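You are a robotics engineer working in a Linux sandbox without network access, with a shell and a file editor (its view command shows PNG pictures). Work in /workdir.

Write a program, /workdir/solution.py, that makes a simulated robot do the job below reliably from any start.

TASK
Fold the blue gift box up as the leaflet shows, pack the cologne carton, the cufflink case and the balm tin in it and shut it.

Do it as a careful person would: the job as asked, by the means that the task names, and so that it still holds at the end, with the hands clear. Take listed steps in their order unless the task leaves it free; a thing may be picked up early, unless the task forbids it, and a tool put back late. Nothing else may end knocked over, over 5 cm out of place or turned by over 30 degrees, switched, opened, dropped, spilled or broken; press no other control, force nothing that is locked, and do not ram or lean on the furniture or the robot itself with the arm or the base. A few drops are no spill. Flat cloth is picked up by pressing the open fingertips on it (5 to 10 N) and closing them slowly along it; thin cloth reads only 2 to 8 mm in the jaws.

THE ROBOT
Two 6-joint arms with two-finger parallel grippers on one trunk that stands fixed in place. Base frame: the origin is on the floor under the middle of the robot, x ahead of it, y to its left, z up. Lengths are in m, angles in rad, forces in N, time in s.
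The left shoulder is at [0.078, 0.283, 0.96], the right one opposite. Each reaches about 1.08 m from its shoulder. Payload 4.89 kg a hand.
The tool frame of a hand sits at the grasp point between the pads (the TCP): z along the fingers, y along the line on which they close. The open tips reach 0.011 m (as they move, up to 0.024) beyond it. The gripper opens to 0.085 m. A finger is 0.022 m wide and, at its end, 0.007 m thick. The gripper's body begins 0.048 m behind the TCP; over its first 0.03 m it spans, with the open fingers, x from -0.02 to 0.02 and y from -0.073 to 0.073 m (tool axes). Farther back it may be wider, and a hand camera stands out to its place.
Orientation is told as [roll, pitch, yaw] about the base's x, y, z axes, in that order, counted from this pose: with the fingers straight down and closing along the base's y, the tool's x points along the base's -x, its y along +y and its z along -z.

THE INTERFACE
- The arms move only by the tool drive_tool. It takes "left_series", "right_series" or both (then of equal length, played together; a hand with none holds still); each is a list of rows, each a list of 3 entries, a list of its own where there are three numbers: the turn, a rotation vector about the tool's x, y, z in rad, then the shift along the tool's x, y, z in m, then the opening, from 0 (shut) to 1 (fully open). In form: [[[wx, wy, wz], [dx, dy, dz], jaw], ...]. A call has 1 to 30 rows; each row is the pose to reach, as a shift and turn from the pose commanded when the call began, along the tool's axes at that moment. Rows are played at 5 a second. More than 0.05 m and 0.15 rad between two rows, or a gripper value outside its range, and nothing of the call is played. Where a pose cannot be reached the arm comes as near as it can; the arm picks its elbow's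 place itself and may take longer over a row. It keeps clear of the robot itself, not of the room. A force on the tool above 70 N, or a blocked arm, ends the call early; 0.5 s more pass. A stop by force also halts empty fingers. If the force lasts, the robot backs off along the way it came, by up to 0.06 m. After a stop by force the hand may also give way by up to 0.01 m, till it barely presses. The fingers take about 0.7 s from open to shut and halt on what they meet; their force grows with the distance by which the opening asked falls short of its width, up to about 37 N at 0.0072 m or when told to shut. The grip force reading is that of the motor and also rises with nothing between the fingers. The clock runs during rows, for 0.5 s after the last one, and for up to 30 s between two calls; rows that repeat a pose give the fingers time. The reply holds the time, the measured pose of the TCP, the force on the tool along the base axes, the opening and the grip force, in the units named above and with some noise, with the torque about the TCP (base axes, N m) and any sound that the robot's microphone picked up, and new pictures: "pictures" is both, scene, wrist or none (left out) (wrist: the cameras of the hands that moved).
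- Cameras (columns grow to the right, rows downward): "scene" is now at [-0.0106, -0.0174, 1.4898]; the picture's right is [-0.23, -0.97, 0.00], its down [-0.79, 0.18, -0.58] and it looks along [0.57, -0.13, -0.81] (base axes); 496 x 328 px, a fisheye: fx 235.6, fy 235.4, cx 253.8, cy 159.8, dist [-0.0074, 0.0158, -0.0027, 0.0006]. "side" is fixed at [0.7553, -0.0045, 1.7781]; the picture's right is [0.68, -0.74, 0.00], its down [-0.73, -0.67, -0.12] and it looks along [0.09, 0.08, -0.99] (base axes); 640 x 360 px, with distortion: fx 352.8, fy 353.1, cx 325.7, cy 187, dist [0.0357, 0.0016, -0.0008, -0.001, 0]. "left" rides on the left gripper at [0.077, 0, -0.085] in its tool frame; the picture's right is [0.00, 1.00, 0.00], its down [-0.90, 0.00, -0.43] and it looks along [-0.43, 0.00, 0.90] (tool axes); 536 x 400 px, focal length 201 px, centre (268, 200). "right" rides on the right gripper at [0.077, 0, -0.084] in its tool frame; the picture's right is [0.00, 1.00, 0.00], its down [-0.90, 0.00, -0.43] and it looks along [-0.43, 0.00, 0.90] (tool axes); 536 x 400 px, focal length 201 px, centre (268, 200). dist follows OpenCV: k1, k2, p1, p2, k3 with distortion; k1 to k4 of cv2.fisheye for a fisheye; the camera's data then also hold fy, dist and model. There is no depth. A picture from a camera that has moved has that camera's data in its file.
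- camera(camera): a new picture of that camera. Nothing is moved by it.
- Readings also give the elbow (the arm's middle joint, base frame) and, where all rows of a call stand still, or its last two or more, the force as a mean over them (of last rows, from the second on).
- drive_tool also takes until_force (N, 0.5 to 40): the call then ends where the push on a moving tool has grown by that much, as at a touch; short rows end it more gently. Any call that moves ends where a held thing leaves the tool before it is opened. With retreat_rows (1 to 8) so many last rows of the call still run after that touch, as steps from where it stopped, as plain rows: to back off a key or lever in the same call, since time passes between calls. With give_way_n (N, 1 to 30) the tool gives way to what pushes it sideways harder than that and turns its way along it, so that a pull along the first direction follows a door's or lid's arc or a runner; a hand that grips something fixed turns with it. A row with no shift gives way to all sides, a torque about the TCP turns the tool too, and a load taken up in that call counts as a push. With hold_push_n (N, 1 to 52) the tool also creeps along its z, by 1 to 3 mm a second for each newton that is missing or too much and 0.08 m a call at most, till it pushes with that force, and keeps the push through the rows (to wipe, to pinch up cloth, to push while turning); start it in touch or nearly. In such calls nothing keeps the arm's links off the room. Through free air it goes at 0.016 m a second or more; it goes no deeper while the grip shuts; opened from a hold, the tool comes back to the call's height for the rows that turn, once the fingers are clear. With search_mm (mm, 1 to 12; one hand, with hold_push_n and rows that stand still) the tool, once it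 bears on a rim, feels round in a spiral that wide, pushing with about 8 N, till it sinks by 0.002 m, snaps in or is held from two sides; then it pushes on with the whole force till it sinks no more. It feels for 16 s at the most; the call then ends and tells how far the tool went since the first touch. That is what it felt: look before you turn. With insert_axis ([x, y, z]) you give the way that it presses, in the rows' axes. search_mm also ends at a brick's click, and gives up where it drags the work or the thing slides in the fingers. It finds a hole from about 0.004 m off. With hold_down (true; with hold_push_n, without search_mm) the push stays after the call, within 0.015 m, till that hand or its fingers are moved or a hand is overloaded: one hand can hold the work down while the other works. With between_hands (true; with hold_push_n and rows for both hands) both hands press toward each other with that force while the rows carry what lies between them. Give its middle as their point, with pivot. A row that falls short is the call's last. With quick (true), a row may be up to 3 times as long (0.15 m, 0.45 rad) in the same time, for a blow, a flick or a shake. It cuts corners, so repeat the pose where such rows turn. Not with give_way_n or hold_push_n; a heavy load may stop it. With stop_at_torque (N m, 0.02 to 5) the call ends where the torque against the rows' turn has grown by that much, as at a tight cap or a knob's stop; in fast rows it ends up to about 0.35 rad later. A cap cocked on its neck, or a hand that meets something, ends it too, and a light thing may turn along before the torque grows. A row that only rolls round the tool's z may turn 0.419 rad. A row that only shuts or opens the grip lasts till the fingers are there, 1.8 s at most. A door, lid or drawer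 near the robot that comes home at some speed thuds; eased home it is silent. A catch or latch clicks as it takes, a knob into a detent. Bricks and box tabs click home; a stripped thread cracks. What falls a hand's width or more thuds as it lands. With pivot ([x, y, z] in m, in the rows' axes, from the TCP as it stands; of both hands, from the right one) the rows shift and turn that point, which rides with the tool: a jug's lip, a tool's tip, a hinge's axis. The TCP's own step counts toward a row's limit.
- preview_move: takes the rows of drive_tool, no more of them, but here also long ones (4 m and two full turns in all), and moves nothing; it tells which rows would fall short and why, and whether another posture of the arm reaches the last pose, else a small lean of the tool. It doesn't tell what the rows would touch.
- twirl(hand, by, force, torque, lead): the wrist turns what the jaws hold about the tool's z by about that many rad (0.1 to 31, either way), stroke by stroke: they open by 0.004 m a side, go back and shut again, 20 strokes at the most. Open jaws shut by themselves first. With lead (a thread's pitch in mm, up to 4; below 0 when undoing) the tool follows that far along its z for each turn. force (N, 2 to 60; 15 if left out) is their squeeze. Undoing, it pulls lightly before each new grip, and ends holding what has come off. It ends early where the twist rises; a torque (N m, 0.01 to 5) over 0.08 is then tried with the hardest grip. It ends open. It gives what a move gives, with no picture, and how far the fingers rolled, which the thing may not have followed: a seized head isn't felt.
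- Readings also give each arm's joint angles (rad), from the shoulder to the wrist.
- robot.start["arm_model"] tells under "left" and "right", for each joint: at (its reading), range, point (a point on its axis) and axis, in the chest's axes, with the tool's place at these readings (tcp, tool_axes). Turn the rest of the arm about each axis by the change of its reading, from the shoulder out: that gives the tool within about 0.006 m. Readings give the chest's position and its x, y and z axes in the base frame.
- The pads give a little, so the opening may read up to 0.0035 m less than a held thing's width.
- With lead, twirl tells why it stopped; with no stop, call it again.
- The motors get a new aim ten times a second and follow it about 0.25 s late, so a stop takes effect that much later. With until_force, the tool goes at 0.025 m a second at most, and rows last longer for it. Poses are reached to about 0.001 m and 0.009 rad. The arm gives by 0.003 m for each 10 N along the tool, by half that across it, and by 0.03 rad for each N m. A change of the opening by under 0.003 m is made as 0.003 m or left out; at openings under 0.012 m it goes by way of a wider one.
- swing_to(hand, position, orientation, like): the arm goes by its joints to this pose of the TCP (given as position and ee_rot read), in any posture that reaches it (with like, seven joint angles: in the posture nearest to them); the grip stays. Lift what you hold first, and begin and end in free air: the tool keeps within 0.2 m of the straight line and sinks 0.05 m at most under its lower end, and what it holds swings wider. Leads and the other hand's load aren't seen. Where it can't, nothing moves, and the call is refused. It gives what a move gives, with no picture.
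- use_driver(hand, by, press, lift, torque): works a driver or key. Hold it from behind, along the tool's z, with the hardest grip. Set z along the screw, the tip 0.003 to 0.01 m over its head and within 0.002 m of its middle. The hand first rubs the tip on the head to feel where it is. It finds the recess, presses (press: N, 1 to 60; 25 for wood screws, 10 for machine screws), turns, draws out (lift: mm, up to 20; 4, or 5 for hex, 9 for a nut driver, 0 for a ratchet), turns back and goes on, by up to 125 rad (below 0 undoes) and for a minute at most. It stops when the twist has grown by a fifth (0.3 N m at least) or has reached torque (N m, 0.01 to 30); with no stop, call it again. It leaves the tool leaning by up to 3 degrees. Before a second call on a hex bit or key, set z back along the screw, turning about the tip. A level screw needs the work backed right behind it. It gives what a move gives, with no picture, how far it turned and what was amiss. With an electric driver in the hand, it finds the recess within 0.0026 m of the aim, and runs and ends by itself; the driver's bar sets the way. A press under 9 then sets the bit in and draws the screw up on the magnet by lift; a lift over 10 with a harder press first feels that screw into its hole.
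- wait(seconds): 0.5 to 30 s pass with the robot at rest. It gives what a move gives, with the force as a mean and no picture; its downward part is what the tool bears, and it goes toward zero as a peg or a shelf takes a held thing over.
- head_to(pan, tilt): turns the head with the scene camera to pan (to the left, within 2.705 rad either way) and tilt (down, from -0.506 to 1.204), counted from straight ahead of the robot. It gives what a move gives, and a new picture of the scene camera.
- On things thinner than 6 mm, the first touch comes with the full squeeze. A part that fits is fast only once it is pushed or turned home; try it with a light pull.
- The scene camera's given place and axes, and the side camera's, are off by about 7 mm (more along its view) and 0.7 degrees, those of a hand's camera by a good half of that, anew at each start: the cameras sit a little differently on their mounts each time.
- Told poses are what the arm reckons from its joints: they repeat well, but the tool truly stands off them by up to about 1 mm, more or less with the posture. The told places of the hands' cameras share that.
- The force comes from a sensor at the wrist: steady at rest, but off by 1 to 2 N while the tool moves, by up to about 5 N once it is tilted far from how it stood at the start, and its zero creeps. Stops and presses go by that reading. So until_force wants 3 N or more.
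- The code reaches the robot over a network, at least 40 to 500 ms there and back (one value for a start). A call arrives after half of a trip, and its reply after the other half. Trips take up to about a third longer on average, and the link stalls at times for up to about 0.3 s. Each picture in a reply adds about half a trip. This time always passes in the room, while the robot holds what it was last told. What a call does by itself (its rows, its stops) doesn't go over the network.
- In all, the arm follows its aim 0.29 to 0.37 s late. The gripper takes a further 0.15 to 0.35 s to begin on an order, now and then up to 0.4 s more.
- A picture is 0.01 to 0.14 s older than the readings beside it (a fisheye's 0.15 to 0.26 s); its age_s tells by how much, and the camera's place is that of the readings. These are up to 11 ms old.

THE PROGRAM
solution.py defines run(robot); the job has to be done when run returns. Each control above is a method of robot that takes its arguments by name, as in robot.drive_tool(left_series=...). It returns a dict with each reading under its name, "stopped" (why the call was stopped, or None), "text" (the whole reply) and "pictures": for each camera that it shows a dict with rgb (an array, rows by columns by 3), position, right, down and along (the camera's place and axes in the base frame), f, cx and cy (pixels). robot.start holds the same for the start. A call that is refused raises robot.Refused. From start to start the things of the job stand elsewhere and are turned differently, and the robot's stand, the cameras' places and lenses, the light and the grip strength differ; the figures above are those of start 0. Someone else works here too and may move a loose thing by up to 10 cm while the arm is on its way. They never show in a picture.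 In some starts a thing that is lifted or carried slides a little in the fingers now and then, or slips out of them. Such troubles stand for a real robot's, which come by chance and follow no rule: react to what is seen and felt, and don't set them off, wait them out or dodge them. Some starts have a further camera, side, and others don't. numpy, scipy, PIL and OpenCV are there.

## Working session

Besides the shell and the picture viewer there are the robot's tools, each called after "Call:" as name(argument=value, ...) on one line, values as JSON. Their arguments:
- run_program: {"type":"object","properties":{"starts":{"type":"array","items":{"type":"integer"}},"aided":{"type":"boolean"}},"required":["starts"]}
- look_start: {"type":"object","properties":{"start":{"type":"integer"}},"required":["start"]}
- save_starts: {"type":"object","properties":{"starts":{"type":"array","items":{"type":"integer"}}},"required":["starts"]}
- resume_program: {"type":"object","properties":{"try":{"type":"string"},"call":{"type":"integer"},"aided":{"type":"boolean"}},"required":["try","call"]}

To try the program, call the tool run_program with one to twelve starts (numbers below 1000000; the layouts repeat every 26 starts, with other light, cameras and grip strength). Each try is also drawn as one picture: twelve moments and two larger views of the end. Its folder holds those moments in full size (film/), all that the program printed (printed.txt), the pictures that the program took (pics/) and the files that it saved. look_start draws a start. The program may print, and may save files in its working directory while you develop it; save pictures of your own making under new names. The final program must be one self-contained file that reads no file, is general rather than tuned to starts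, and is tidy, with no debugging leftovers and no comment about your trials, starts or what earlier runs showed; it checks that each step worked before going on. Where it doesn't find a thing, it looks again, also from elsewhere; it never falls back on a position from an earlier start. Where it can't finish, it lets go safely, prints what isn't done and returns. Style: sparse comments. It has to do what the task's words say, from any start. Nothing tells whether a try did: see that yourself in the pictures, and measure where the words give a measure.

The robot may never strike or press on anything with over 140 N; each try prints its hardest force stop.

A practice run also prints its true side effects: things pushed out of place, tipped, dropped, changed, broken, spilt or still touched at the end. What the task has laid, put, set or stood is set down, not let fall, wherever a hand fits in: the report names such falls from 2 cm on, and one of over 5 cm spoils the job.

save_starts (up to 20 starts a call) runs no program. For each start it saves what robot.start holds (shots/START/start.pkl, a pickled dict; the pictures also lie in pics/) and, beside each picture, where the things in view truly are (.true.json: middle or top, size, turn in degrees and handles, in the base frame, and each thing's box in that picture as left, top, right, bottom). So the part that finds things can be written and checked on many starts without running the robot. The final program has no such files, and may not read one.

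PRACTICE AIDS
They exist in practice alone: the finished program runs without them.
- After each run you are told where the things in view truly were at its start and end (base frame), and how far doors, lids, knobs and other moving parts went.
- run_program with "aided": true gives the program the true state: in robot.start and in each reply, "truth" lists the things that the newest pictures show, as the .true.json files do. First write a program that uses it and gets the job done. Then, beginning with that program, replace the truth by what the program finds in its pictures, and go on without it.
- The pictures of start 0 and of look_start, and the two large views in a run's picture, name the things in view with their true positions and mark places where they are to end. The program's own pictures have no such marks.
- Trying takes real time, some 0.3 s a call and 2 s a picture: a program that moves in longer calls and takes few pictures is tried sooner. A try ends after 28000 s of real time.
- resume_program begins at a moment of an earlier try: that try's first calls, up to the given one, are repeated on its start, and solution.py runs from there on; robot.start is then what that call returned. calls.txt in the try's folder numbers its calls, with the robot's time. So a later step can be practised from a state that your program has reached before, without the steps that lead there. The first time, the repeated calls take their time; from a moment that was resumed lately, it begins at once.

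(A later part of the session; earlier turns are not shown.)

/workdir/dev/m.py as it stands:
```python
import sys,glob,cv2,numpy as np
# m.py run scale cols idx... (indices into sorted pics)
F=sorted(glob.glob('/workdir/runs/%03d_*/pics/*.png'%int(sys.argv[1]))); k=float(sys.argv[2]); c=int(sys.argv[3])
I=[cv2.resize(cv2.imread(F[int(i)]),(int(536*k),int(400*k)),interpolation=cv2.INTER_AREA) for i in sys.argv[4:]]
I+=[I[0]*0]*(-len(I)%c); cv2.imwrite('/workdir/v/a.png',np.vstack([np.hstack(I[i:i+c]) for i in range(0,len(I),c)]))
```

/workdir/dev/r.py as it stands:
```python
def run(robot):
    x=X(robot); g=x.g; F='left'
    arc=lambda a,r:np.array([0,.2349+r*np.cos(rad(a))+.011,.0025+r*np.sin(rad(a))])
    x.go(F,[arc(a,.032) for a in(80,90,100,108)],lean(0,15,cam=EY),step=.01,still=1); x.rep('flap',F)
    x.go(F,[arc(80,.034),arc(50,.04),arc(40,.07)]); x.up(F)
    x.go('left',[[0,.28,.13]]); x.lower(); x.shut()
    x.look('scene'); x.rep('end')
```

```bash
cd /workdir; cat src/z_dev.py src/m.py src/r.py src/mk; cat dev/fake.py dev/dry dev/rs dev/lg dev/plan.py dev/ld.py
```

```text
import pickle, time, traceback, functools
np.set_printoptions(precision=1, suppress=True, linewidth=250)
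LOG = open('log.txt', 'w')
def say(*a): print(*a, file=LOG, flush=True)
class Spy:
    def __init__(s, robot):
        s.r = robot; s.start = robot.start; s.Refused = robot.Refused; s.n = 0; s.T = {}; s.t = 0; s.fmax = 0
        s.raw = open('raw.txt', 'w')
    def __getattr__(s, name):
        def call(**k):
            out = getattr(s.r, name)(**k); s.n += 1
            T = out.get('truth')
            if T and out.get('pictures'):
                T = T['things'] if isinstance(T, dict) else T
                s.T.update({t['name'].replace('blue gift box ', ''): dict(t, n=s.n) for t in T})
            if 'time_s' in out:
                s.t = out['time_s']
                extra = [l[:140] for l in out['text'].split('tilt:')[-1].split('\n')[1:] if 'as was asked' not in l and l.strip()]
                if extra and name != 'head_to' and not (k.get('until_force') and 'touch' in str(extra) and len(extra) < 2): say('   !!', s.n, extra)
                f = max(np.linalg.norm(out[h + '_contact_force']) for h in HANDS)
                if f > 40: say('   FORCE', s.n, f)
                P = JOB.box.place
                if P is not None:
                    print(s.n, name[0], ''.join(h[0] for h in HANDS if h + '_series' in k), *[str(x) for h in HANDS for x in (
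                        (points_in(P, out[h + '_position'] - Rotation.from_euler('xyz', out[h + '_ee_rot']).as_matrix()[:, 2] * finger_reach(out[h + '_grip_width'])) * 1e3).round(1),
                        np.r_[turned(np.array(out[h + '_contact_force'][:2]), -P[3]), out[h + '_contact_force'][2]], 'w%.1f/%.0f' % (out[h + '_grip_width'] * 1e3, out[h + '_finger_force']))], file=s.raw, flush=True)
            return out
        return call
def short(k): return k[0] + ''.join('-+'[i > 0] for i in k[1:]) if isinstance(k, tuple) and 0 else (k[0][0] + ''.join('-+'[i > 0] for i in k[1:]) if isinstance(k, tuple) else k[:2])
TN = {('side', -1): 'left side', ('side', 1): 'right side', ('ear', -1, -1): 'left front ear', ('ear', 1, -1): 'right front ear', ('ear', -1, 1): 'left back ear', ('ear', 1, 1): 'right back ear',
      ('wing', -1): 'left lid wing', ('wing', 1): 'right lid wing', 'front': 'front wall', 'top': 'wall top', 'inner': 'inner wall', 'back': 'back wall', 'base': 'back wall', 'lid': 'lid', 'flap': 'lid flap'}
def box_line(j):
    T = {k: t for k, t in SPY.T.items() if t['n'] >= SPY.n - 1}; P = j.box.place; o = '%.3f %.3f %.0f' % (P[0], P[1], np.degrees(P[3]))
    if 'blue gift box' in T:
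        b = T['blue gift box']; c = points_in(P, b['centre']) * 1e3; c[1] -= 64 * (1 - cos(b['tilt']))
        o += ' err(%.1f %.1f %.1f)' % (c[0], c[1], wrap(b['yaw'] - np.degrees(P[3]), 360))
    for k, a in j.box.angles.items():
        t = T.get(TN[k], {}).get('now')
        if abs(a) > 2 or (t and abs(t) > 4 and k not in ('base', 'back')): o += ' %s=%.0f' % (short(k), a) + ('/%.0f' % t if t is not None else '')
    return o
def gift_line(j, g):
    if g.place is None: return g.name[:3] + ' None'
    o = '%s %s' % (g.name[:3], (g.place * [1e3, 1e3, 1e3, 57.3]).round().astype(int)); t = SPY.T.get(g.name)
    if t and t['n'] >= SPY.n - 1: o += ' err(%.1f %.1f %.0f t%d)' % (*((np.array(t['centre'][:2]) - g.place[:2]) * 1e3), 0 if g.round else wrap(t['yaw'] - np.degrees(g.place[3]), 180), t['tilt'])
    return o
def save(j):
    pickle.dump(({k: v for k, v in j.__dict__.items() if k not in ('robot', 'rig')}, j.rig.pose, j.rig.clicks), open('state%03d.pkl' % SPY.n, 'wb'))
def trace(cls, name, after=None, before=None, keep=False):
    f = getattr(cls, name)
    def g(self, *a, **k):
        if keep: save(self)
        if before: say(SPY.n, '%.0fs' % SPY.t, name, before(self, *a))
        r = f(self, *a, **k)
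        if after: say(' ', SPY.n, name, after(self, r, *a))
        return r
    setattr(cls, name, g)
VIEWS = []
_view = Worker.view
def view(self, camera):
    v = _view(self, camera); pickle.dump((camera, v.picture, dict(self.rig.pose), self.box.place, dict(self.box.angles), SPY.T), open('view%03d.pkl' % SPY.n, 'wb')); return v
Worker.view = view
_fit = fit; Q = [0]
def fit(*a, **k):
    q = _fit(*a, **k)
    if a[0].name == 'box': Q[0] = q
    return q
_lab = Worker.look_at_box
trace(Worker, 'survey', lambda j, r: 'z%.4f %s | leaflet %s | %s' % (j.level, box_line(j), j.leaflet.place * [100, 100, 0, 57.3], ' '.join(gift_line(j, g) for g in j.gifts)))
trace(Worker, 'look_at_box', lambda j, r, *a: box_line(j) + ' q%.2f' % Q[0])
trace(Worker, 'look_at', lambda j, r, g, *a: gift_line(j, g))
trace(Mover, 'park', before=lambda j, g, *a: g.name)
trace(Mover, 'drag_gift', before=lambda j, g, *a: g.name)
trace(Mover, 'carry', lambda j, r, *a: r, lambda j, g, h, a, b: '%s %s %.0f>%.0f' % (g.name, h, np.degrees(a[5]), np.degrees(b[5])))
trace(Mover, 'slide_box', before=lambda j, r: r[-1] * [1e3, 1e3, 0, 57.3])
trace(Job, 'fold', before=lambda j, n, t, a: (n, round(t), j.best_way(n)[1]), keep=True)
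trace(Job, 'sweep', before=lambda j, n, t, a: (n, round(t)), keep=True)
for n in ('lock_front', 'lower_tray', 'shut'): trace(Job, n, before=lambda j: '', keep=True)
trace(Job, 'pack', before=lambda j, g: g.name, keep=True)
def peek(tag='', cam=None):
    for c in [cam] if cam else HANDS: SPY.camera(camera=c); SPY.n -= 0
    say('   peek', SPY.n, tag, ' '.join('%s=%.0f' % (''.join(w[0] for w in k.split()), t['now']) for k, t in SPY.T.items() if t['n'] >= SPY.n - 1 and abs(t.get('now', 0)) > 2))
def rest(j, name):
    S = list(STEPS); j.fold_up(S[S.index(name):]); j.finish()
def load(j, path):
    d, j.rig.pose, j.rig.clicks = pickle.loads(path); j.__dict__.update(d); j.rig.obstacles = j.layout.obstacles; j.box.paint = Box().paint
def run(robot):
    global SPY, JOB
    import sys, types, __main__
    me = sys.modules.get(Box.__module__)
    if me is None: me = sys.modules[Box.__module__] = types.ModuleType(Box.__module__)
    for c in (Box, Gift, Leaflet, Camera, Table, Layout): setattr(me, c.__name__, c)
    SPY = Spy(robot); JOB = Job(SPY); t = time.time()
    try: main(JOB)
    except Exception as e:
        say('FAILED at', SPY.n, repr(e), [(f.name, f.lineno) for f in traceback.extract_tb(e.__traceback__) if len(f.name) > 2][2:]); print('FAILED', repr(e))
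    say('end', SPY.n, '%.0fs' % SPY.t, 'real %.0f' % (time.time() - t), 'cpu %.0f' % time.process_time())
def main(j):
    j.do()
import base64,zlib
def main(j):
    SPY.n=228; load(j,zlib.decompress(base64.b64decode('eJysnXk81c37/ymVtKlkaZU2LSiJIi5ly1JKKinZZQsJKSWKqGhVSYtEe6KSJCIKRbRI0srh7AdpU1Lfd5k5c99vn/PL/eg3f9xXnmZe55prZq6Z9+LcYRIHc3qLi/0qm+OUY3o5O65x9XdcF/frhx7rnF19XONipGb7B/rY+zkGuOvFxfQ0+F0j7kDcxPCOWmt8A30C4mJkfQLX+G1QtXf29XdVXRPoHeDh6O/vuCEupq+9v6uzr8+6AP9A5wCqXUyP3zXjYnr5uHRUORBnLhYZZyDuFBcVZxWnbC5u3jMyzr1fTA+XgA1+rr+adHObGbcjuuO33WPEZ8ctWLDA7CdVfv/HXCwgzmmHwdSZ3dJfdotSgLkbDUY9Wjgnb6u74OybnYvg5pFvKQX+gXkhB2rbjVb45Gltye79fey+vDiqWYzEel9flzj3vu4DfjnhPhC70I36QZb6YA3ywe5D/9fHShqO99I7Z79J75dcICXo7eoWEOfesyM+7r07S//qnQLlb3bPL32t+/lDvGOJpWCPQ56ktN5n7pL18Ppi75y1OXPz/CKiXnxYEJQXNXpT9VX5db/9dR/5v10dRzlSt3OvnvX7ndiRHv4eq9275snawQPn3IzSy9PLSVgzY/h4cJSQOt37qjOoXpHtnvdlQ956+32F9+8bg+10tz1X5sb80RPrjzp68m/skSeBMd2dfIPj3CVius+lrHDqSPhQcynO3SSmp7Ovt2+gf1yMhJN3IDXjuvuu9+k8JMrmA8y7mUuadw/45fTcMFkxsc83a3a2u97I+37+/ZP5Tul5YrRC56g+iOL09rT6nX5P5zR/OnER+kL/v4V65gQccAeavpDT/adz3E5EfRChD7T6eaI4Xb/b5CjZF+U38ups5G48Frst/H0HP9uJ4yKiPvxvfkMk7+q4Yz9Fcaz/736d7cTp/tPqw//mN0Tyro473X/MnaRtZmWUZOb9+m/Q7Txhvzr4mU4cFxH14X/zTJG8q+OL/RTFsf6/+3WmE6f7T6sP/5tniuRdHV+6/5j/+q+8RGbem269d45yLuoUBzpH9YHOs037UkPcOc4dvPO4iBpHVL/TuCP9TpzuPz0OdE73H3O6///mncdF1DjS/afpd+I9ww8a7PLunG87+NlOHBcR9TvleaQvkj/et/KHwbfcTvp0jv0Uxen5lu7/n/I23X9afERy7A9dn87p/tPHpatxwPNEFO+wRZ14jBlXQmNgeSd9Osf+iOIi9Dv1S1Qc6P7TOdanc+wPXZ/O6f7TOV2/NMko80N7Rqf+dvCUTlxU3FD9TnFG+p04lQSW9le5CnIvyr8sZjzupE/nqH4endP9/3e/UjpxUXGj+0+LTydO95+uT+d0/+nnont7pq1XGZ0mzKvPersreQcX/IEnduL0ONLqgwj9TudMUZyuT/cf94vu///miZ041hVRH0Toi4rnH8+fg7blP6CGOO/ScFsXnbd5wv5aZY2M5C3KyrNmnD56VzFfyH9vH4nZeQt+b+iE36foULXcPJixilpiBUKe7u++T7ApL+/38etLoZDr+JVHP3mTn/er1euxRZ34b5lupUKO/ez4nIedOPYf94vuP+Z0/zGn+4853X/M6f7TOfafHmfsP93PreuM4z73JPPc7Xe53YnrSj1P9tMtEMm7zY/oZ5mW0YnPdWh4pPTyJrleU165p+BTft6I+w2Q8pacJ7E/orhvuAQ1tW504tgf3C+6/5jT/adz7D+dY/+F85nmPz2eojj2X0T8hfOK5r+Q0/zvxJH/nTjyn+STf/vfad2J4sj/Thz7IyL+ICL+nTj2X0T8QUT8O81nURz7T7++FpHn/8A75f9O+yitPj3/g4g8L5LT9en+0/LzH3in/N/p/gPdfxH6ouLZidP1UV4CEfkfROR/EJH/QUT+BxH5H0TkfxCR/0FE/gcR+R9E5H8Qkf9BRP4HEfkfROR/EJH/QUT+BxH5vxNH61EkF5H/QUT+BxF5XiQXkf9BRP7vxOn+07mI/A8i8j+IyPMiuYj8DyLyfydO878TF5H/QUT+BxF5XiQXkf9BRP7vxOn+i4h/Jy4i/4OIPC+S0/P/7ycIPfy8HZ1d/8cjBImOu+uKM9Y5JzmuaAAdlSPDvkwqgH4b942afJ4F4DO6/3VJOf3fKj0dfVZ7u3Y8eZFwclznGmeCox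TTw83f1ycgzl0qpuc6Z0dvR/+4A5SygWTjtyhf3T3G+nHbqU+M6R7g6/fPRh4+Pq7+/wCUqrPXP37u7u3h8s9fu3k7/rO9xDoPF9e43086tse5O/36vIGqxQcqCxajz5NY7+GzGlf4h6wr5R95ShKF2n7vm+jtZWLT0dbdv+MJingUaejuZS6OP0hj3jzve5fQB7n7/foFqedvLv4v5RubV+odkhMqU4H/p2xgoFNML29XRzdv14BfjyB6WaB/48cQ7hbuW93nx/RY7+4RQI2i5f947iBu3s1cAj13MMiv3Shz2aT2QaeLKcQ7bbKYdyTtEjT5HgHWEcVt4m2sXmwyywsTrDEPNzPAHETxzN63Q3OOlIDgrfij1T+JDp3/fnizVPR03SutFlrRzoFrbfuPzXZ9Bw6JSoGZSSwI2qT25Otghd/T1d1uc9yvR0yrPdwC1sXZUVGUiJEwoX74x4NBf99AH5e4HdT6cPSgZq+5mLm4CbzriAk1dhYx/X899lnt46ro7Ogf4OsT92sUnP1dHdd0ZRTwrcKOW1t7O90y/QOn3QIS6ojieb82aMvYw0DXF8GBxvPo/E+joM5efSW2VACzEs+ZWErkw8+avb+TRpTC4YYBoc6AR+HXOt1IJQvIjJrcra9ptgmcdJr/5P357yZwONbyrY6LbVRcTE9vV5/VAe6kFjXdPVx+A1Q7pqe76+/HhcJmgU7u8WiFHI12P/ZrWf1aWNS4STo5eq9RDPDoGLHV/q6uPqJHTBo/rxPrLiZm9isWskc6LZHNWWKuKSqHYe2n3oMOT98m/L2q2898j9x9oIIs5rgebod5wZjzuoGXdGbTP8evo34evT7SzVOl6aN6ef40f5BuXsfnmM/GPBTV90Wfg7ka0sefg3kwqheC2mH+uEavcdkd6xz8OZgHID820erjuKjR9JEubKD5Q49LyK8MsTEO6PHHnB5/zOnxx5wef8zp8cecHn+aP8L4Y06PP+b0+GNOjz/m9PhjTo8/5vT40/wXfg7m9Phj/qdFr6dwMjPXuxHqS1vbfdYYQXXyErNJ1KIPVxpa+ES1Xrjo3VNN4Lzsr6Vs9o9/xG2sNbksE0Kt0TQhdU8n/7wirPLPtb3D/Zh7BrWq+zkHurl5e/h4UemYOn1QS7u7v6tLV1JxwpHfBfdSONsQhz9woPG8P3B0F/wQ0PVFcKDxPDr/06jMe5RbupDxBp42X7FI1I3Pc3lfO/JXKq75khD9o7SH/r9G5fdHJJhASkekTeBQR8ZFo9Lx61+jgir8GhVUJdDJNaZHgKOTt+uvg0oP69//Eh5T/h8OBp+Tv8g/0gD3nk/JVdpUCIEHZdb92rGT67Jnhda0dhxTe3p7rPGgNuv/8daGebftHUKSvy9EK/K0dsyhTsx18PsycDIrL8Xv10kaHR1GosNg/pKv2r6v4fexK/CXvuMG38DfZ6yeFh3/FPr+3L3G3cTdLKa3r9O6AEfnX+fcGNl1zh5+G1TX+TkGeDh6q9o7e7kEUFtJXEwvZ3ND61//+t1cuZO/87NMOt7NWTztny8Fbfr1UtDvXer3ezlzs4RHQDGxXT07rERUqk60JBfonD205u7FJWJiJ/U6rDj6fRiy3ZA17N5hT5z/Kj/hLU+og/nUYR3t2VM6LG43R+zf5RT6gPJb4WNSy5hA58FIZ+rYDovkxZRo/jxG9v2dC0o5Phzy3ArZfKTTOqrDSiA+mOaPO7LPNo7QqO3dAHQuObyjvdjIDtsD8b40HQ1kl8m0xaRL1AOdL0Q6yiM6LAq/WG9av4Yi6zWB822nL1uog3k80nmHbC/sJ7I/Uekn9r+LKE4vonTwz0PpDUQUer/s3i1fNkKDDfhnHB8/FJcsZKUQ70PzB/+MC9YZ10V/sM4AGsftNegN/lBw/Y21T/IauA2Af8bzZx6aN4poHuL4SSNLj49GtzMFC5zZQp0FyO5FOtXI9kcc90PUeGEd+joUVUTp4PYL6A1EFFH9wu1xfNxRXNKRHYj4IJo/9HHHOsu76I+occft3ekN/lA8kK36lO2sV1gPuD3OP/qKHf2ZqdRhZRAfhiyODx4fo3W5P4dGcoU6x5CNRjoOozvsEMTlaf7gOMc9311wtJYh1NmK7COkI490ZBGXQ1bUuGOdQFGBoBVROrj9VnoDEYU+f9LljipeH8MD3B7H5xzqTzOyCrR2ovzBOnu66I8oHdz+GL2BiIL7NQPZckcZm8FpXMDt8fwJQ/PGZkyHHY74KJoe7meJRNHni7wGoU4m5khHGumMQHzkH/qFdc53sV+idHD7THqDPxS8Tvw2b14w6nQD4PY4PidRf9jIKiI++g/+YJ3CLvqBdfrTOG7/mN5ARKGfW2Y+9DFeH8oB/LPw/IPOPenKHXYM+r06Tc8BWU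2pESZ+W9hCnWlIJx/pZI3vsGPR7yfT/JmKLM7PWEcc6UiOQ+cNZPE+qUzzB+cTnU3ql4JvsoQ6LGQXovbxyI5HfAKyovI81nkl1rUiSge3Z9Eb/KHg9dVzQ3Zb9nUW4PY4Psoovn7ITkS/n0Tzhz4Psc7HLvohSge3x/78qYgad9wezx+xCei8gewUhNVoenjcMxd8i7ysxxHqyCE7D7Xfi6wKqq9K6xd9vLBO3y72S5ROX5o/XS143Gvuxj47YMABOVp8FNH6dEcWx3MazR/6eGGdsf+xX3SdsfTx6mJZi+yETUXT6mLZgNvj/NOK+tM8qcNOR/W1kcXzZyaycuqpplPWcoU6HsjqT0TnDaSDzzlaNH/wvma0aGUv6Vssoc58ZKORziNk8b6piayo/Ix14D/Gma4DNH+6WnC/ssyWycxIY8F8WnwcUFzOIYvjOesP/mCdFX/ZrxU0f/5U8Lhj/3TjtR4kHuGCB23+zJyMzhvoPoAOqq9H08PnNKN+SZtfzuMIdbYiG4Z0SpDFN5x1af2iX4djncC/XF+BNH+6WhSRLTPbvaC7Pwe20uJjg+JyEll8ga9P80da7N8F6+z/j/2i6+yn+dPVgutfi4fQ/WlMwD8L7/+ooPPYjA47F7VzRJZ+/lntEc7oo98o1FmHKgQjnfRpHdYA1bei+YOvSxbdsq5wvV8v1JFCOvlIJ0utwxqi+uY0f3BeStKtfv72I1+oU4XPP6ro/IOsEao/j+YP3i/WKc7sPobFEOrkILsQtY9H1hjVx7fqRM1DrJP2l/M5jebPnwr9+us60663VLwAcmjxUUbx9UPWFNU3+4M/WOf+X/brPs2fPxX6uLucixj6Tl4AVbT5IzYVnX+QtUDYkqaH46M1yv7y6/cNQp1mfP5B7fciOx/Vx/cvRPUL6zD+Mj4Mmj9dLbhfLZL5TOeLDdBMi48iWp/uyC5E9Rf9wR+s0/6X/Wqnj1cXC75vU5dQviuIWQ+4Pc4/rag/zdM77GJU3xZZ+vxp7/UhLcWlSaijh6y+Ojr/IB1rVH8ZzR8c51vr0tcGCBhCnbHIRiOdR8guQfWXIisqPlhHrovxEXlepfnT1YL75X8/6dDqofUwlhYfBxSXc8jaoPr4fpzIcy9qP+0v+zWN5s+fCv2+DR53Pdr8mamBzj9oH1yB6q+i6eHzT8L9ZTszXjUIdZYhG4Z0SpBdierb0fpFP/9gHbO/jI8ZzZ+uFnzurbfUcUqqaYBltPjYoLicRNYe1Xeg+UM/r2Id1//YL7qOK82fPxX6uUVp2Jt8s6GNgNsLzz+aKB9qd1gnVH+t2L+LA7KrFwhaBvmwhTpP8fkH6fjN7LDOqL4nzR98vTli4RBdpZ98oU4yPv8gnXitDuuCP5fmD76P3GdEyzytqyyhzi5kJVH7hci6ovpuyIqah1hny38cL7rOFpo/XS24X6uaYjbPus6CXbT4vEP9UUZxxudJvD+I8gfrHP7Lfh2m+fOnImrck2nzJwv1Z++sDuuF6vvQ9PB9/0KBr2e2Bkeoky280OtoPw9Zb4TX0PpFv9+CdS7/ZXwu0/3pYsF59WXr+JeTx3MgmxafatQfRbROfVF9vz/4g3WK/jKvFtH86WrBeUQz80G3BBs24PY4/6Sj/pyb3WH9Uf0NyNLv20xgnjFcN6NJqNMH6bQinUc6HXYdqh9E8wfH+ZHroJjyAJZQh4/PP6h9NLIBqD5+DiQqzljn7V/G+S3Nn64W/HylZNqeDyFBLODT4iOP4uuA7HpUP5jmD/05I9Zp+4/9ol+/t9H8+VOh37fB447b4/nTjPpTotthN6L6m2l6+LlMyvGGSdmKHKHOeGRnovZhyIag+pto/aKPlzC+XeyXqP1dnuZPVwt+HhYR82ZdKtWv8bT4SKP3Y2yQDUX1t9D8oY871pnxH/tF15lB8+dPBY+7CY5rpMXNrwwe4PbC939Qf04u7LDhqF0+Te8gut7KPvz0hKGrQKjzAr1YMxXQ/R+TDoufrybR/HmALH7+hXX6I51gpJNu0GG3ofr7af44IFvWa9ytnS9Jv1KQzUc6WXM6bASqv4vmD/05CNYJQFZSH93/QTYS1Y+m+YOfy0eGb+ru3MwV6ixHdiFqH4/sdlQ/Clk87lJi/y5YZ8F/nD+d3peg+dPVgtf7FouT2Uc+cmE5LT7KKL5+yO5A9XfS/KGvd6zj9pfr3Y3mz5+KqHEPoM0fsbno/g+yMQjT3xfAz7/63mDVFSTwhTo7kZ2H2u9FNhbV303rF328sM6Wvxz3LTR/ulrw9XtGY5m8ShIfdtLio4jWpzuye1H9fTR/6OOOdQ7/x37RdQ7Tx6uLBV9HGbvtvdDtEg9we5x/WlF/mo067AFUPwFZ+n0A/BwE67xAVt8Q3f9BOnHYb5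o/+BylOkTjWD2X6OQiG410HiF7ENU/hKyocxTWSf/LOKfT/OlqET7XU+T1XfqKC7m0+DiguJxDNh7VP0Lzh77esU7pX+aNUpo/fyr0cXexE+wKiubCC9r8mWmM7v+gffAoqn+CpofX14LnSrIbgvlCnQ/IhiGdEmTx+zjHaf2ijxfWYf7luDNp/nS14P3CY/bcJPlVfPhAi48NistJZBNR/ZN/8Efoh4RYl4qoccft+3dRB497KbJb9V59nrKRA7i98PwzD+VDiw57CtW/QtPD90/G+A2ST9RqEuqsw+cfpONn1mGTUf0LNH/w+0B4/8I6+sjmI5140w6bguqfpfmD7wOMuz1qiK9mo1BnHLKSqP1CZE+j+meQFbXvYB2F/zhe9DymQPOnqwXPw8sLtx3kzG+EcbT4vEP9UUZxPofq4/fVRM1DrKP+l/NQnebPnwoed/w+Bh53fdr8yUL92WveYS+i+pdpenjfybv/6bNTj2ahznLsD2o/D9lLCKfS+kUfL6xj8R/jQ4+zBd2fLhacV1c+yVGYPqgZltPiU436o4jWaRqqn/4Hf7CO21/2y43mT1cLvt8qOfRAdoNxE+D2OP+ko/6cW9Bhr6L6N5Glz59Xihkfx8RwhTpn8PkH6Tya32Gvofr09zfx/Dl7bX87w6VRqBOD5zVqH41sBqp/HVlR8wfrbPnLOG+h+dPVgufPl7MXM3VXN0IMLT7yKL4OyN5A9bP+4A/WOfKX/TpC8+dPhT7uD9H7xmdo86cZ9afEssNmo/q5ND3heZVlG1g8uFmok4fPP6h9GLK3UP0cWr/o4451rv5lfK7S/OlqweNeGjQw+7NMM+TR4iON7o/YIHsb1cd/2ifKH6xT9pf9KqP509VyFd23schp1DxjIADcXnj/B/Xn5PIOewe1e4csnj8vkMXPv7DOVfQHUVMXofPPkg5bgOrT34/Gz1nSv3m6GWzhCXXmIJ1gpOO3uMPi96zxfSP683cT1fuPmyv4Qp1+SCcf6cRbddi7qH4xzR98/qlfsCYqcSdXqNOMzz+o/UJk76H6RciKOv9gnfq/PP/U0/zpasHv+R9q0PxefZsLzbT4vEP9UUZxLkH179P8oZ9bsM6P/9gv+v3MHzR//lTo4/4t2W6BQQsfcHs8f7JQf/Zad1h8bi+n6eH1PsE2c56tA9GZgP1B7echW4bwQ1q/Ov19HGo/tIv9EqUzlO5PFwvu18LC7s4vHfkwgRafatQfRbROK1D9R3/wB+to/GW/NGj+dLXg51/vTI2VehziAW6P80866s+5ZR32CaqP85ao519YZwOyrUjn0dIO+xTVr6L5g+Msw5NIlH/MFeqsQFYftY9GthLVf4asqPhgnQV/GecFNH+6WvBzkFEJmxbufcKFFbT4yKP4OiD7HNWvpvlDX+9Yx/M/9ouu40nz509F1POvDbT504z6U2LTYWtQ/dc0PXxdKZgoLTM7gC/UiUN2JmofhuxLVB///Ymo8< truncated 80288 characters >3+6cI4d1/UBtmvYeHB/cOUWC1ZP1iisT9fw4lHG7ibpw9WN5GnkpPRwA49S6rt6Opew4992xhp/T1ZPWA8ViHWb2LgzpshoPY8Czk5wC9jXRFoJQwe/9eCRR5fFdcofmyg9Ty0wci2PHNdsXppoLaUJ9T/fTF7Do2ml4VXGZ6RUptA0ttWdjffDz9nn/ZGSi1FN7Gk3Nr6HFjyd59pMTbYPW+xdedRNXG3z7l4zBfncmtdlFY8+z2kv9RrSQj0SUi9mreAR75IqdQSz/oR1nB7L2XisYlgQ9b6FRtTvdu/nwsbfjTRh8JRWylfYdO/RUh6lly/PvpbcSrZGy7V3OvMowXTHmKkdrVRnOzfAZAmPDkTHXnu+vI28fSxfv1vM6qHWy8aud9vo17Hh5tGLeLRq4YMLbQNlFJ2nfniqI4/mZ9Tr7g2U0eD6v9I2ezaf7vMjpfdbGV1XkNmcXcjG120aA89OkNNUow8XHBeweuWVWcKYRDk9t33apasdjzrHzu1b8k1Oq3zyXLPns/ez3NzGZGQ7tR27lL9uHo9af04LbV/B5nd5CVoD5vLIYlOnm9PKdpp3vH1wDKtndn8ompTLsqbvgmFd81j9sXBfP+1VbDyxv2wQ2M4jtWKSB7N8eaTSCJkJn5zMuzxtYNmv++pR69bwKeVcSdoMVzY/FReMrUvik0DjwL40lnuUalk5VvHJNHTGChW3dnpzxm/yY1X2/fmqYOnN8pngF9ZTZwko37O0TwXLXi4jZ90KFlDXtyHNY9zbycLy0FyTHAHNnz/rUTzLf9WFdmdaBXQ0XzH1K8tPZdaO/QyF9G7kw10uq9sp4VnykihXVtefDnUuYNn98jeXLux76tV7jrnOmnYy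DVvsGlDJxu993dQOsPx1TcaaVtYv/mh/JBayXGKt6rmWRDR9bXiJzdp2ihrs6f3v9WEiXtukXGF56Y/7W+0zRfRytkpATw9Wf1QP9XvYJCKt3CeOPixz9yxyN44YWcVybmx1cOZyMaWfnKdsua6dDmwau98oXkzyHj34iSwvmHc49NRTMVkFlxd0sDzAUBqhoSihva2RJ1zXtxNfYc7hiClsvHS13V7C8vWG1KOdbPxQjNa9nWzRTk+MljxcysaP6XlffuxQbCfBVpXvGWz8+Pn0WNCZNDn9yc0foRIoIT9DawWnmXLS/rtllTsbP9r2NUWo8GRkMVfvyB02fmyoi+97b4+MHI68ud9nNxtvLaad3DZYRt61h75sYOPHiiONuobs+A3TnWJcwsaPN9Kj6e+WtlHqBtnygfvZ/Hf21DGxX1qp4Oa5mG0H2Pz8jCR3Znwr1X5fUlwWIqEZP+Osv49h9S11/zwsVEIFTlMeX6tooV4RBQZBYRKyzBAvXL2phUxebl32KlxCN7vHVffr0UKzBupHjYiQkInHZNfyS83ktrr63oFICZ0vFIn2zGbf58sR8ndRbLweeGTzOIGUjrdP0R8XI6ETvpO+SPZJKXOifEnUYQn1rRAGpwyV0rP95w8JYlm9Yxyr6FjQRJIy5/zJcez9DJkYrbS8iRTUe7TFH5XQng8CjbvfGmnI8nu6LfFsvmp1OHlLQiNNOOezeFYCm5ccnaCvP66RnKT6YSnHJdTcwr9S80JCW8fW3PnnhITW2cSMjWZ1Q2RQZLPdSQk1pFrdJTVWN92fOjQtSULLfvGmf7kspuIe7Q6/kyVU5RxddtlGTHWLLoQsOSUhu0xLR1eRiL4mLb19/bSEHqnyatVDRKQu6NGkdJbVF+uj3B/risjMtHCQayqr94otGncVCmmu77aFt1m/PG7Qx61jVrL5a/7w/b0usPdrgttdrxVCSqx/Epz4b73jXK+YtpyNf10279Qbx+oF31X2DS5svDHo63ftJxvfj7w/OZDlCXNztlreF9O6GyuEi5cJabO3i3dxhJjePH036vBSNu89/Hv9fEcxzWlyCXziLKSazNQ1r7XEdLvb21IFltXezHZ1/Sgio+HLek1dwuqN700ujZdEdGJ6zbIAJyEFDDq8ZPtWESm7OZ/PXCyka9PGOv6yFNHO4DetzYuExFtdbRf2R0iNJ50mGLLcPzRobp9HQnLJrTrg7sjGy/Shs5JihFT2etHzJAch7X9633o4287ETy8HvLEX0u229ZNvDBbSld6Oa3qz3NxX1WqCUEDaZi+uzVsoJF2LjLH3rwoocr79t5AFQlqybPEoO18BdXhWTC+0E1LUrm8m1ZME5B26IPq7LatPTicbuCsI6P25Z9VjWf5SYj1MWsYnu2LbYZvnC2mESDDYL45PBR/KvS/NE5KbyiGtP8v4ZNYx7zZvLptnmI7UPKTLp1NaZX8HsVy+8EVv9UYe9bKca+tsI6TObX6qKRlsPNmRsPZ/38LIru//cWsju65h/97XaFZf7qYm3E0p/j9vhPQ/a3MlBDcE/N9umxSW4K2t0KVL5EwXiy5d9v3XvZaicE+meNyzricyd2+pXsiqkLu3ZiTyXqynxt1jjLsHKHfvKCyPQ3sPtIdD7t50u7FeMAzj7uUHD8EjeJ5dWO8Yd69HLO8Nu2L5cSznbkGdgKyI3Afr63H3IoTZ/3WPeVt4E86HOlh/CHfvXLTrIg+FWWjPhLFon4sswQ7FcPeIxf6FYP8UYSg8CJVhNxiExykhH8bzBaI9GjkKDvqve1Brwwzs10Dk68g34DU4G9rAWXAO3IHtBkB/eAD7t4+7dyj8i+115e4Vxh2P3PEG/bA4kjveYDg8BLXgVezPAOT+MB3tl+FMOANegdNhDjyJxw+HhpC7dWQi/scAqmO/c/H4E2i/rfT/epldNPA/C9G+AEbi+GiCh+BoOAaKYSOMgFHQDs/3AV+QHtiuJrbb/7/uFWmE/TTm7i2O9ZO5e1wiJyE74Pnz4B1oD1uwH81QCmOxP9HI9cgNcCzazeERtMfBGLSPggchD4bBcCiCAsiHoVAIR0IzaArfY7t18B18C224/YKH4RzudcK5cBbsCmfD/djeAe59gQ3wA/wIQ+AIuA/uhUbQGJpAQ1iL7VbDGvgGRsEIGAmnw3B4CBKcAWfC7f/hf+4NuBv6on0bDEZ7GI6v31z/j3YfrPcH7Z3/dW/sg7AfvITjMA2qo/0CsiayBryIdms4DU6FBEOw/i8YhP0LgFuxn9y9YX/AzWj/ibwFeSceFwgPYPl+2Avug+exH32Re8M+cAqWn4OpcCKcBCfDjdgPP2zfH3qjfRPk7u26g+ufsb1v8Cv0xfIvyN/hHrgbBnN1CFTj7uWN/eqBrArP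ov0UtIKn4QT4D9bfgP31wf6sR96O7InM3ftyHfIuPP4z/AQ9sHwrN/6ivR2uxfLuyPL/ugd8IFyD9TZzdRHaU7D/Mu74wPJafF/fwbewjuuf4C4YDPfA3XA4NIB6UB++xve1Cr6CL2EYnAxD4DQ4FU6BB2EotIavsb1q+AbWwGEwCAbCALgT6kBdOBS+wHYqYQV8Dg/AfXAv1//CiXAPnAAnwaewHCbhc7Pk6gVoAYdgv3bAl7AKjsN646E/2l/BZLQrcXUHDIDK0B+6/Yf/ucd1K9yE48mL+37D1VjfHfphu4PhIOgLt8Nn3HiN/XuB9gquTkF7JTeec/UQTISrsF1XuBL6Yr/94Ebs7wau7ufqeyiFLbAZ7uD6FzyvFh4/AKZw/QyWn0JehP27CxfDfGiC9UbAArQ7cp8nXncrV5/g/eLDWLS3ceM62uPhOLRbwKNcfYG8BNvh7uXbE57h6nvunsDQFO2noRnXr8KR8B6etxA6QTm2K+P2B8ZBK5iA/RRCS67+Qj6CfAx5AXyIiWg35PnwMdqVkBXhI7TP4+ov5MNwBVTA8gfcRJery5CLYQn8C+/D3zASRsE/MAJ2wlIYC1WwPTv4BO3KyLawDO1HoBkcBVfC0XAV935x7w9cDrtCRe59gKZwJBwBef+hyzLkpdAFDsJxNAQOhsVcncHVI3ieUcjn4GiuTsHyvnApHl8EneFnHCfxsB1+4o4fOBFOgAvxfp6AYngcimAJN6/H67jAzd+wX+ZcfYh8H+ufR/sYbt7P1TvYvgvWW8bVI2g/zn0/YBL2QwJPwkboCBO5cRePmwQd0G4Px+BzcofxsDs3f0J2heXQHD6FR6Eb7IHHq3DHLRT8hy58+Ahehw/hDZgMP8JS2AAfwGtwNbajxo3fyKrIz5CPwQS4BorxPGO51wHHce8LFGG9m/AxzICnYAqMhYdhGXwCw2AMDIVCeAjbLYAd8Ccsgr/gD3gPFsKDMBSGwXDoDJdAJ7gYmkBDrv/C/v2F3IlBY66/Q7MRsgH8Br/DPJgPv8Cv8C4Mgf/ARfAAvAM/Q0eYC/fDT1w/jf27jTwc2kN97vPn6j/kdujA9ft4nvewHn6AdfAdLIYl8DK8Aq/CIvgW/oT34CV4AkbBQpgOT8JaGA1/wCSYCH/BvXh9OXAYd/xhuRw5G47F+yRDXgj3QD2u/+DGceTdUBdmQR14CwbDNjiGGyeRW7nxjhsnkbXQ/1ly/QJXj0IfOJCrS7hxF25DuzY3P0J7MDcOw61c/YW8i6v/ufNE6N8foz0IjkT7FqxXDh9h+QDk8Vx/j3FkPcaR0Xh8E9oTkD2x/Dh3ghvLFeAKNG9D3g5HYf3lWL6OO/+K9mPQBct98DgJjMfyrdw8GI8Xc+dhuPEOjzdF3onX1x+v9wHyZm5ex73fyE/gJu68Fp7nIdbTRHs/7rwglsfBo3AN9u839zlgP5di/5yhCO1C+Afrb+bm83gedWzPH/tRCu/DAK5OxXpeUAN6c58/3Midl+PmEfAw93sB/Ak74C/Ix/4twetwx366wU1YvhrZCesJ0O4NH+L5HnC/Y2B9Tay/Au2lcBiWX8Tj0+ByLB+HPJY7D4fnWYnletx5Z7SvQrs+2sdz5+3gIyz/jvdrAB6Xzp1X476f3HwNn0NP+JWbPyM3cXUh2qfAqbAXV28hS5FT4De0L0buzZ3/4OZjyKfgadgM+0Anrt7D41q48yNcXQjV0N8dhydgBVwLx8NKaAEl/6FLI1Tl6jzkcpgFM+FRGAdPw3B4CB6BZ+BBuB+GwAPQEtv3gC/hSZgIX8B1cAK0guthT9gLSrGdJvgMZsPn8Ba8DV/AHFgBK+E5mArPwjLuPCT3+w+O4yvIlnAg1h+O5VrIl7H8MZ7nCXSDrtz3H8fDT5gCZ3DHN3ceAcfRWe48PXf+AfkMd54e7UuRneE17vct7Ocg7KcRsjbyRKx3FbpjP1dz/S8sh0+587PceX1s/xd3PoH73iCfhjOhHMvb4Sy0pyK7wHNwGdyA46I3TIYTYV+s54mszp3PQ+4DX8EqqMGdD0R+DVOgF9wINbH+G+RT8DSsgdWwFp6B/bjzq8iTYXMX7A/3euAU7vVwdRTWa4MtUBPLZcjTkK3hOZgKz8IP8B18D+vgJrgZnodboDd8y/Vv2H48PAYjYAKMhG9gAbwI82EarIY18Cv8Bodg+0O5+Qva5yMHwXnc+w0zYQu8CXdx8xY8z0t4HubCV/ACfA2rYB68C7/Af+AgbGcwDIQ2MADuhHPhdTiSGw+Rb3D9J8yAplivGI6CfnAHNOO+b/he9oF9oScs4c7zcfUgNET/YARj4A/uvCteNw/9hxd3Ppgb97HcFf3UR7SvQo7m6gi4jjufjf25x43n3Plt5CJYCHtheSlc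D+9zv69w9Qw04H7Ph1GwHvvXAD2536u439Ow3le4Aq/DAa9zJbIjsj3sj89Nm5s3o70d9uPmy8hyqIX2AXA6HAgJzoAzoQ/cDrfBC3ArTIMN8CLkwXp4CX6EjXAE3v85yLPgbK7OgVfhDugPr0ETPI8xd14Q7VegLzTEciN4mevPuPOHyH4wnevfuPP7yEIogMXc/JSbh3LzTJjP1a9YrwBZDXkt9OB+J8PxUYKsh3yIO+8II7j5H/c7KI6zL2ivQ3bhfgdFXvgfunxAfg8XoL0I210N18BCeA/m4XXchapod4fdYQ/u9zzuvCwMg+FcfcH9LsudJ4Zrud9jufkoXs9S+BbLbbH/75DtkD2QM7jfdfA4Y+58N9Yz4c6DIw+F1/G4G3Ay93s8fM79/o78DNkDduL1/+U+b7T/Qf7M1Xdc/QPnwDPc+XGsNxtZB/s3Evttxv0eBHWxfBis5P7uAft5E06DL7A8E7mCOz8Bu8L1XH8L52J/LsB58Dw8B7k/4PsHr0MB2YZ7PHdeAZ7nzqvA5VALXoSucAVcBdPgSngJpsMv8Ds3D+SeF/tzCX7lHoecBu2gLZwPF8BrXD8D3eAQOBCuge7wClwNB8NB8CrUhtfhD7gQ2+9A/gntufoc2QH5MnTk9htegVfhdWiN40PvP3QZxZ3fgrewXB/LCTkbTodZ8CWOg1dwBjduIs9EruL+rgUqwtfwDayG3rAb9zs79IKbuPoE+2mO/TdEHoM8HPk29iMHjsPysdAA643n/k4Q6xmj/Q6yBZaPQLsJzOPml1g+C3k2NMV6Vlh+F+35cA58x50fgzWwO1SBytx5MdgD1nLnBeFb7nuO57eB8+B87vdl7vdyWAgncMcH9t8MTkL7KOSJyCORJyPXY/s+UJUb37jfyWFP+AFuh9ugGnwPfaEtN15w4yAsgvdhMSzhfifEfk7Bfk6F5mifxh0fyNbI45A98T0cBtdDXagDh8J1cC30gDdhBrwBM+Fv+Ad2co/jxiXkJciLoBN3XgxmwEzoDG9w50PxPF5QDw7n5hHQAG6CG6E+zIa3YBbMgdwffneFCtx5D6gEXeByqAiXwWyYA2/BLOgGb2O7uVAZ7XeQVZBd4RAcV/lcvQdD0D4UHoShUA5lcAmOF3fuvC+shU5YXoPsjDz/P3SZB+fCQXhebXgX+7UCroTd4CquzuPeB5jLvX64H883GB6ALbAVtsFV3PwO++uK/IbrX7C/c+BrtC/mzocjV3O/6+N5+8DesC/kwQDoD/3gR9gAd0B7rl6GDtARlsIH3Hl37vw2JO78N17HDGRL5JnI06EF2vnYvgbcBXdCTRgEA2E/KIICKISLuPeRO3643xvgRGy/HPkJN/5g/+bAMrTPQp6Axz1G+yRkK7gb2w+G/eEAKIYSuBdqwSY4EDbCPXAflEIH7FcV93khv0K2R17J/b7GvU7sbzOeZxbyTPiS+72J+75xxyuebzLWm4s8BfkpNy+Ay+BULJ+H9Z9z4ynyNCx34Y5DtC9HruTqdm7cwnI7aI3HE5wObbG8Ao+bgfZ///HRce6PNuztWfJfG6Oy3X/NZq8dQQkb127UntW917CtCwZNb6WE8ITFCf57Ekw2jvg//3WTyn/+ddPEFMXPwS9eNhHvp2XMtp4vybF4YJc9a2Tc/vw//+UE/xn7nMf93v6/d2TjxP/787rpDbVbvltEqeXHEu+HHf3/9bz+dl0OJYz+X/giEto=')))
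    j.lock_front(); rest(j,('ear',-1,1))
#!/bin/sh
cd /workdir/src; cat a_base.py b_box.py c_see.py d_plan.py e_job.py f_do.py z_dev.py ${1:-m.py} > ../solution.py; python3 -m py_compile ../solution.py
"""kinematic dry run: python3 dev/fake.py starts..."""
exec(open('/workdir/dev/t5.py').read().split("if __name__")[0])
import traceback
EV=[]
class FR:
    class Refused(Exception): pass
    def __init__(s,n): s.start=start(n)
    def wait(s,seconds): ST['t']+=seconds; return s.start
    def head_to(s,**k): return s.start
ST={}
def play(self,hand,rows,pictures=None,**o):
    ST['t']+=.2*len(rows)+1; ST['n']+=1+len(rows)//31
    a=Arm(hand,rows); ST['leaf']=min(ST['leaf'],a.gap_to_things(self.obstacles).min()); ST['arm']=min(ST['arm'],a.gap_to_arm(Arm(OTHER[hand],self.pose[OTHER[hand]])).min()); ST['slack']=min(ST['slack'],a.slack.min())
    d=np.diff(np.vstack([self.pose[hand],rows]),axis=0); t,ax=tool_frame(np.vstack([self.pose[hand],rows]))
    assert np.linalg.norm(np.diff(t,axis=0),axis=1).max()<.05 and Rotation.from_matrix(ax[:-1].transpose(0,2,1)@ax[1:]).magnitude().max()<.15,'rows'
    self.pose[hand]=rows[-1].copy(); return True
Rig.play=play
_m=Rig.measured
Rig.measured=lambda s,h,o=None: s.pose[h].copy() if h in s.pose else _m(s,h,o)
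def feel(s,h,way,f,lim,free=None):
    if f==24: s.clicks+=2
    ST['F']=way*0; return f
Rig.feel=feel
Rig.width=lambda s,h: (.0094 if s.pose[h][6]<.001 else s.pose[h][6]+.001) if h in s.pose else .085
Worker.view=lambda s,c: (ST.__setitem__('p',ST['p']+1))
Worker.locate=lambda s,g,*a: True
Rig.lost=lambda s: False
Worker.box_in_place=lambda s,*a: True
Worker.in_hand=lambda s,*a: np.zeros(3)
def fit(*a,**k): return 1.
REST={'front':42,'base':46,'flap':54,'back':46,'lid':92}
def scan(box,views,p): box.angles[p]=REST.get(p,86 if p[0]=='side' else 96)
_le=Job.lift_edge
def le(s,*a): _le(s,*a); return True
Job.lift_edge=le
def tr(cls,name,f):
    g=getattr(cls,name)
    def h(s,*a,**k):
        EV.append(f(s,*a)); return g(s,*a,**k)
    setattr(cls,name,h)
tr(Mover,'drag_gift',lambda s,g,*a:'drag-'+g.name[1]); tr(Mover,'carry',lambda s,g,h,a,*b:'carry-'+g.name[1]+h[0]+('%d'%np.degrees(np.hypot(*a[3:5])) if a[3:5].any() else ''))
tr(Mover,'slide_box',lambda s,r:'slide'); tr(Job,'lock_front',lambda s:'LOCK');tr(Job,'lower_tray',lambda s:'TRAY'); tr(Job,'shut',lambda s:'SHUT')
def dry(n,seed=0):
    ST.update(t=0,n=0,p=0,leaf=1,arm=1,slack=1); EV.clear(); t0=time.time()
    j=Job(FR(n)); j.box,j.leaflet,j.table,G=world(n); 
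    for g in j.gifts: g.place=[k for k in G if k.name==g.name][0].place
    if seed:
        r=np.random.default_rng(seed*100+n); g=j.gifts[r.integers(3)]
        for _ in range(99):
            p=g.place+np.r_[turned([r.uniform(.04,.1),0],r.uniform(0,7)),0,r.uniform(-.5,.5)]
            if j.table.depth(p[:2])>.04 and cKDTree(np.vstack([j.clutter(g),j.leaflet.cloud()])[:,:2]).query(g.cloud(p)[:,:2])[0].min()>.015: g.place=p; break
    j.layout=Layout(j.table,j.leaflet,j.box); j.rig.obstacles=j.layout.obstacles
    for h in HANDS: j.rig.pose[h]=j.aside(h)
    j.survey=lambda: None
    try: j.do(); res='ok'
    except Trouble as e: res='TROUBLE %s @%s'%(e,[f.name for f in traceback.extract_tb(e.__traceback__) if len(f.name)>2][2:])
    print(n,res,' '.join(EV),'| %ds %dc %dp leaf%.0f arm%.0f sl%.0f cpu%.0f'%(ST['t'],ST['n'],ST['p'],ST['leaf']*1e3,ST['arm']*1e3,ST['slack']*1e3,time.time()-t0),flush=True)
    return j
if __name__=='__main__':
    for a in sys.argv[1:] or range(26): dry(int(a)%26,int(a)//26)
#!/bin/sh
export OMP_NUM_THREADS=1 OPENBLAS_NUM_THREADS=1; cd /workdir; A=${1:-0}
timeout 560 python3 dev/fake.py $(seq $A $((A+12))) > /tmp/f1 2>&1 & timeout 560 python3 dev/fake.py $(seq $((A+13)) $((A+25))) > /tmp/f2 2>&1; wait; cat /tmp/f1 /tmp/f2 | cut -c1-260
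#!/usr/bin/env python3
# rs RUN CALL 'code' : builds solution.py for resume_program
import sys,glob,base64,zlib,os
run,call,code=int(sys.argv[1]),int(sys.argv[2]),sys.argv[3]
b=base64.b64encode(zlib.compress(open(glob.glob(f'/workdir/runs/{run:03d}_*/state{call:03d}.pkl')[0],'rb').read())).decode()
open('/workdir/src/r.py','w').write(f"import base64,zlib\ndef main(j):\n    SPY.n={call}; load(j,zlib.decompress(base64.b64decode('{b}')))\n"+''.join('    '+l+'\n' for l in code.split('\n')))
os.system('/workdir/src/mk r.py')
#!/bin/sh
# lg [n last runs] [width]
for d in $(ls -d /workdir/runs/* | sort | tail -${1:-1}); do echo "== $d"; cut -c1-${2:-220} $d/log.txt; done
exec(open('/workdir/dev/fake.py').read().split("if __name__")[0])
def top(j,s):
    im=np.full((330,330,3),255,'u1'); px=lambda p:(int((.66-p[1])/.004),int((1.4-p[0])/.004))
    L=j.table.limits; cv2.fillPoly(im,[np.array([px(p) for p in points_at(j.table.place,np.array(rectangle(*L[0],*L[1])))])],(230,200,160))
    for q in j.leaflet.cloud(spacing=.03): cv2.circle(im,px(q),0,(255,0,255))
    for t,c in zip([j.box]+j.gifts,[(0,0,255),(90,90,90),(0,140,0),(255,0,0)]):
        for q in t.prisms(): cv2.polylines(im,[np.array([px(k) for k in q[0]])],True,c)
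    for h in HANDS: cv2.circle(im,px([.06,.42*OUTWARD[h]]),int(.91/.004),(150,150,150))
    for r in getattr(j,'R',[])[-1:]:
        for q in j.box.prisms(r): cv2.polylines(im,[np.array([px(k) for k in q[0]])],True,(0,200,255))
    cv2.putText(im,str(s),(5,20),0,.7,(255,0,0),2); return im
_r=Layout.route
def route(s,*a):
    global RR; RR=_r(s,*a); return RR
Layout.route=route
ims=[]
for a in sys.argv[1:]:
    RR=[]; j=dry(int(a)%26,int(a)//26); j.R=RR; ims.append(top(j,a))
show([ims[i:i+3] for i in range(0,len(ims),3)])
import sys,time,os; sys.path.insert(0,'/workdir/dev')
from data import *
for f in sorted(os.listdir('/workdir/src')):
    if f[0] in 'abcdef' and f.endswith('.py'): exec(compile(open('/workdir/src/'+f).read(),f,'exec'))
np.set_printoptions(precision=1,suppress=True,linewidth=200)
def survey(s):
    f=sorted(glob.glob(f'/workdir/runs/*_start{s}/views.pkl'))[-1]
    cams={k:Camera() for k in('scene','left','right')}
    return [View(cams[n],p,q) for n,p,q in pickle.load(open(f,'rb'))]
def show(rows,name='a'):
    def rgb(i):
        if i.ndim==2: i=np.repeat((i.clip(0,1)*255).astype('u1')[...,None],3,2)
        return i
    rows=[np.hstack([rgb(i) for i in r]) for r in rows]; w=max(r.shape[1] for r in rows)
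    cv2.imwrite(f'/workdir/v/{name}.png',np.vstack([np.pad(r,((0,0),(0,w-r.shape[1]),(0,0))) for r in rows])[...,::-1])
def rview(run,n,cams=None):
    f=glob.glob(f'/workdir/runs/{run:03d}_*/view{n:03d}.pkl')[0]
    cam,pic,poses,place,angles,T=pickle.load(open(f,'rb'))
    v=View(cams[cam] if cams else Camera(),pic,poses); v.place,v.angles,v.T,v.name=place,angles,T,cam
    return v
def rstate(run,n):
    import types
    m=sys.modules['<run_path>']=types.ModuleType('<run_path>')
    for c in (Box,Gift,Leaflet,Camera,Table,Layout): setattr(m,c.__name__,c)
    r=pickle.load(open(glob.glob(f'/workdir/runs/{run:03d}_*/state{n:03d}.pkl')[0],'rb')); r[0]['box'].paint=Box().paint; return r
def draw(v,things,k=1,crop=None,base=None):
    im=v.picture['rgb'].copy() if base is None else np.repeat((base.clip(0,1)*255).astype('u1')[...,None],3,2)
    im=cv2.resize(im,None,fx=k,fy=k,interpolation=cv2.INTER_CUBIC)
    for t in things:
        for q in t.prisms():
            for ring in q[1:] if len(t.own)>1 else q:
                cv2.polylines(im,[((v.project(ring)+.5)*k*8-4).astype(np.int32)],True,(255,255,0),1,cv2.LINE_AA,3)
    if crop is not None:
        c=(v.project(crop[0])*k).astype(int); r=crop[1]*k; im=np.pad(im,((r,r),(r,r),(0,0)))[max(0,c[1]):max(0,c[1])+2*r,max(0,c[0]):max(0,c[0])+2*r]
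    return im
```

```bash
cd /workdir; sed -i 's/split("if __name__")\[0\])/rsplit("if __name__",1)[0])/' dev/plan.py; cat dev/t5.py | head -40; dev/rs 47 407 "j.finish()"; ls runs | tail -3
```

```text
exec(open('/workdir/dev/ld.py').read())
rooms=pickle.load(open('/workdir/dev/rooms.pkl','rb')); ims=[]
def world(s):
    P,L,tb=rooms[s]; T=truth(s); b=Box(); b.place=P.copy(); l=Leaflet(); l.place=L; tab=Table.__new__(Table); tab.__dict__.update(tb)
    if s==7: l.place=np.array([.90,.27,.74,rad(-41)])
    G=[Gift('cologne carton','cream',(.088,.032,.023),(0,1,0)),Gift('cufflink case','red',(.05,.04,.022)),Gift('balm tin','green',(.049,.049,.02),round_=True)]
    for g in G: g.place=np.r_[T[g.name]['centre'][:2],.74,rad(T[g.name]['yaw'])]
    return b,l,tab,G
if __name__=='__main__':
  for s in range(26):
    b,l,tab,G=world(s); lay=Layout(tab,l,b); t=time.time(); m0=lay.margins(b.place[None],list(STEPS),-1)[0]
    p=lay.best_place(list(STEPS),G); m=lay.margins(p[None],list(STEPS))[0]
    try: R=lay.route(p,G)
    except Trouble: R=p[None]; print('NO ROUTE')
    blk=[g.name[1] for g in G if lay.in_the_way(g,R,lay.footprint([])).any() or lay.in_the_way(g,p[None],lay.footprint(STEPS))[0]]
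    print(s,int(m0*1e3),int(m*1e3),(p*[100,100,0,57.3]).astype(int)[[0,1,3]],'turn',int(np.degrees(wrap(p[3]-b.place[3]))),blk,round(time.time()-t))
    v=View(Camera(),start(s)['pictures']['scene'],{h:pose([.4,.4*OUTWARD[h],1.1]) for h in HANDS})
    Gd=grid_about(np.array([.7,0,.74]),.6,.005)[::-1,::-1].transpose(1,0,2); im=cv2.remap(v.picture['rgb'],v.project(Gd).astype('f'),None,1)
    px=lambda p:(int((.6-p[1])/.005),int((1.3-p[0])/.005))
    for q in l.cloud(spacing=.04): cv2.circle(im,px(q),0,(255,0,255))
    for q in b.prisms(p): cv2.polylines(im,[np.array([px(k) for k in q[0]])],True,(255,255,0))
    cv2.putText(im,str(s),(5,20),0,.7,(255,0,0),2); ims.append(im)
  show([ims[i:i+7] for i in range(0,26,7)])
045_start1
046_start1
047_start1
```

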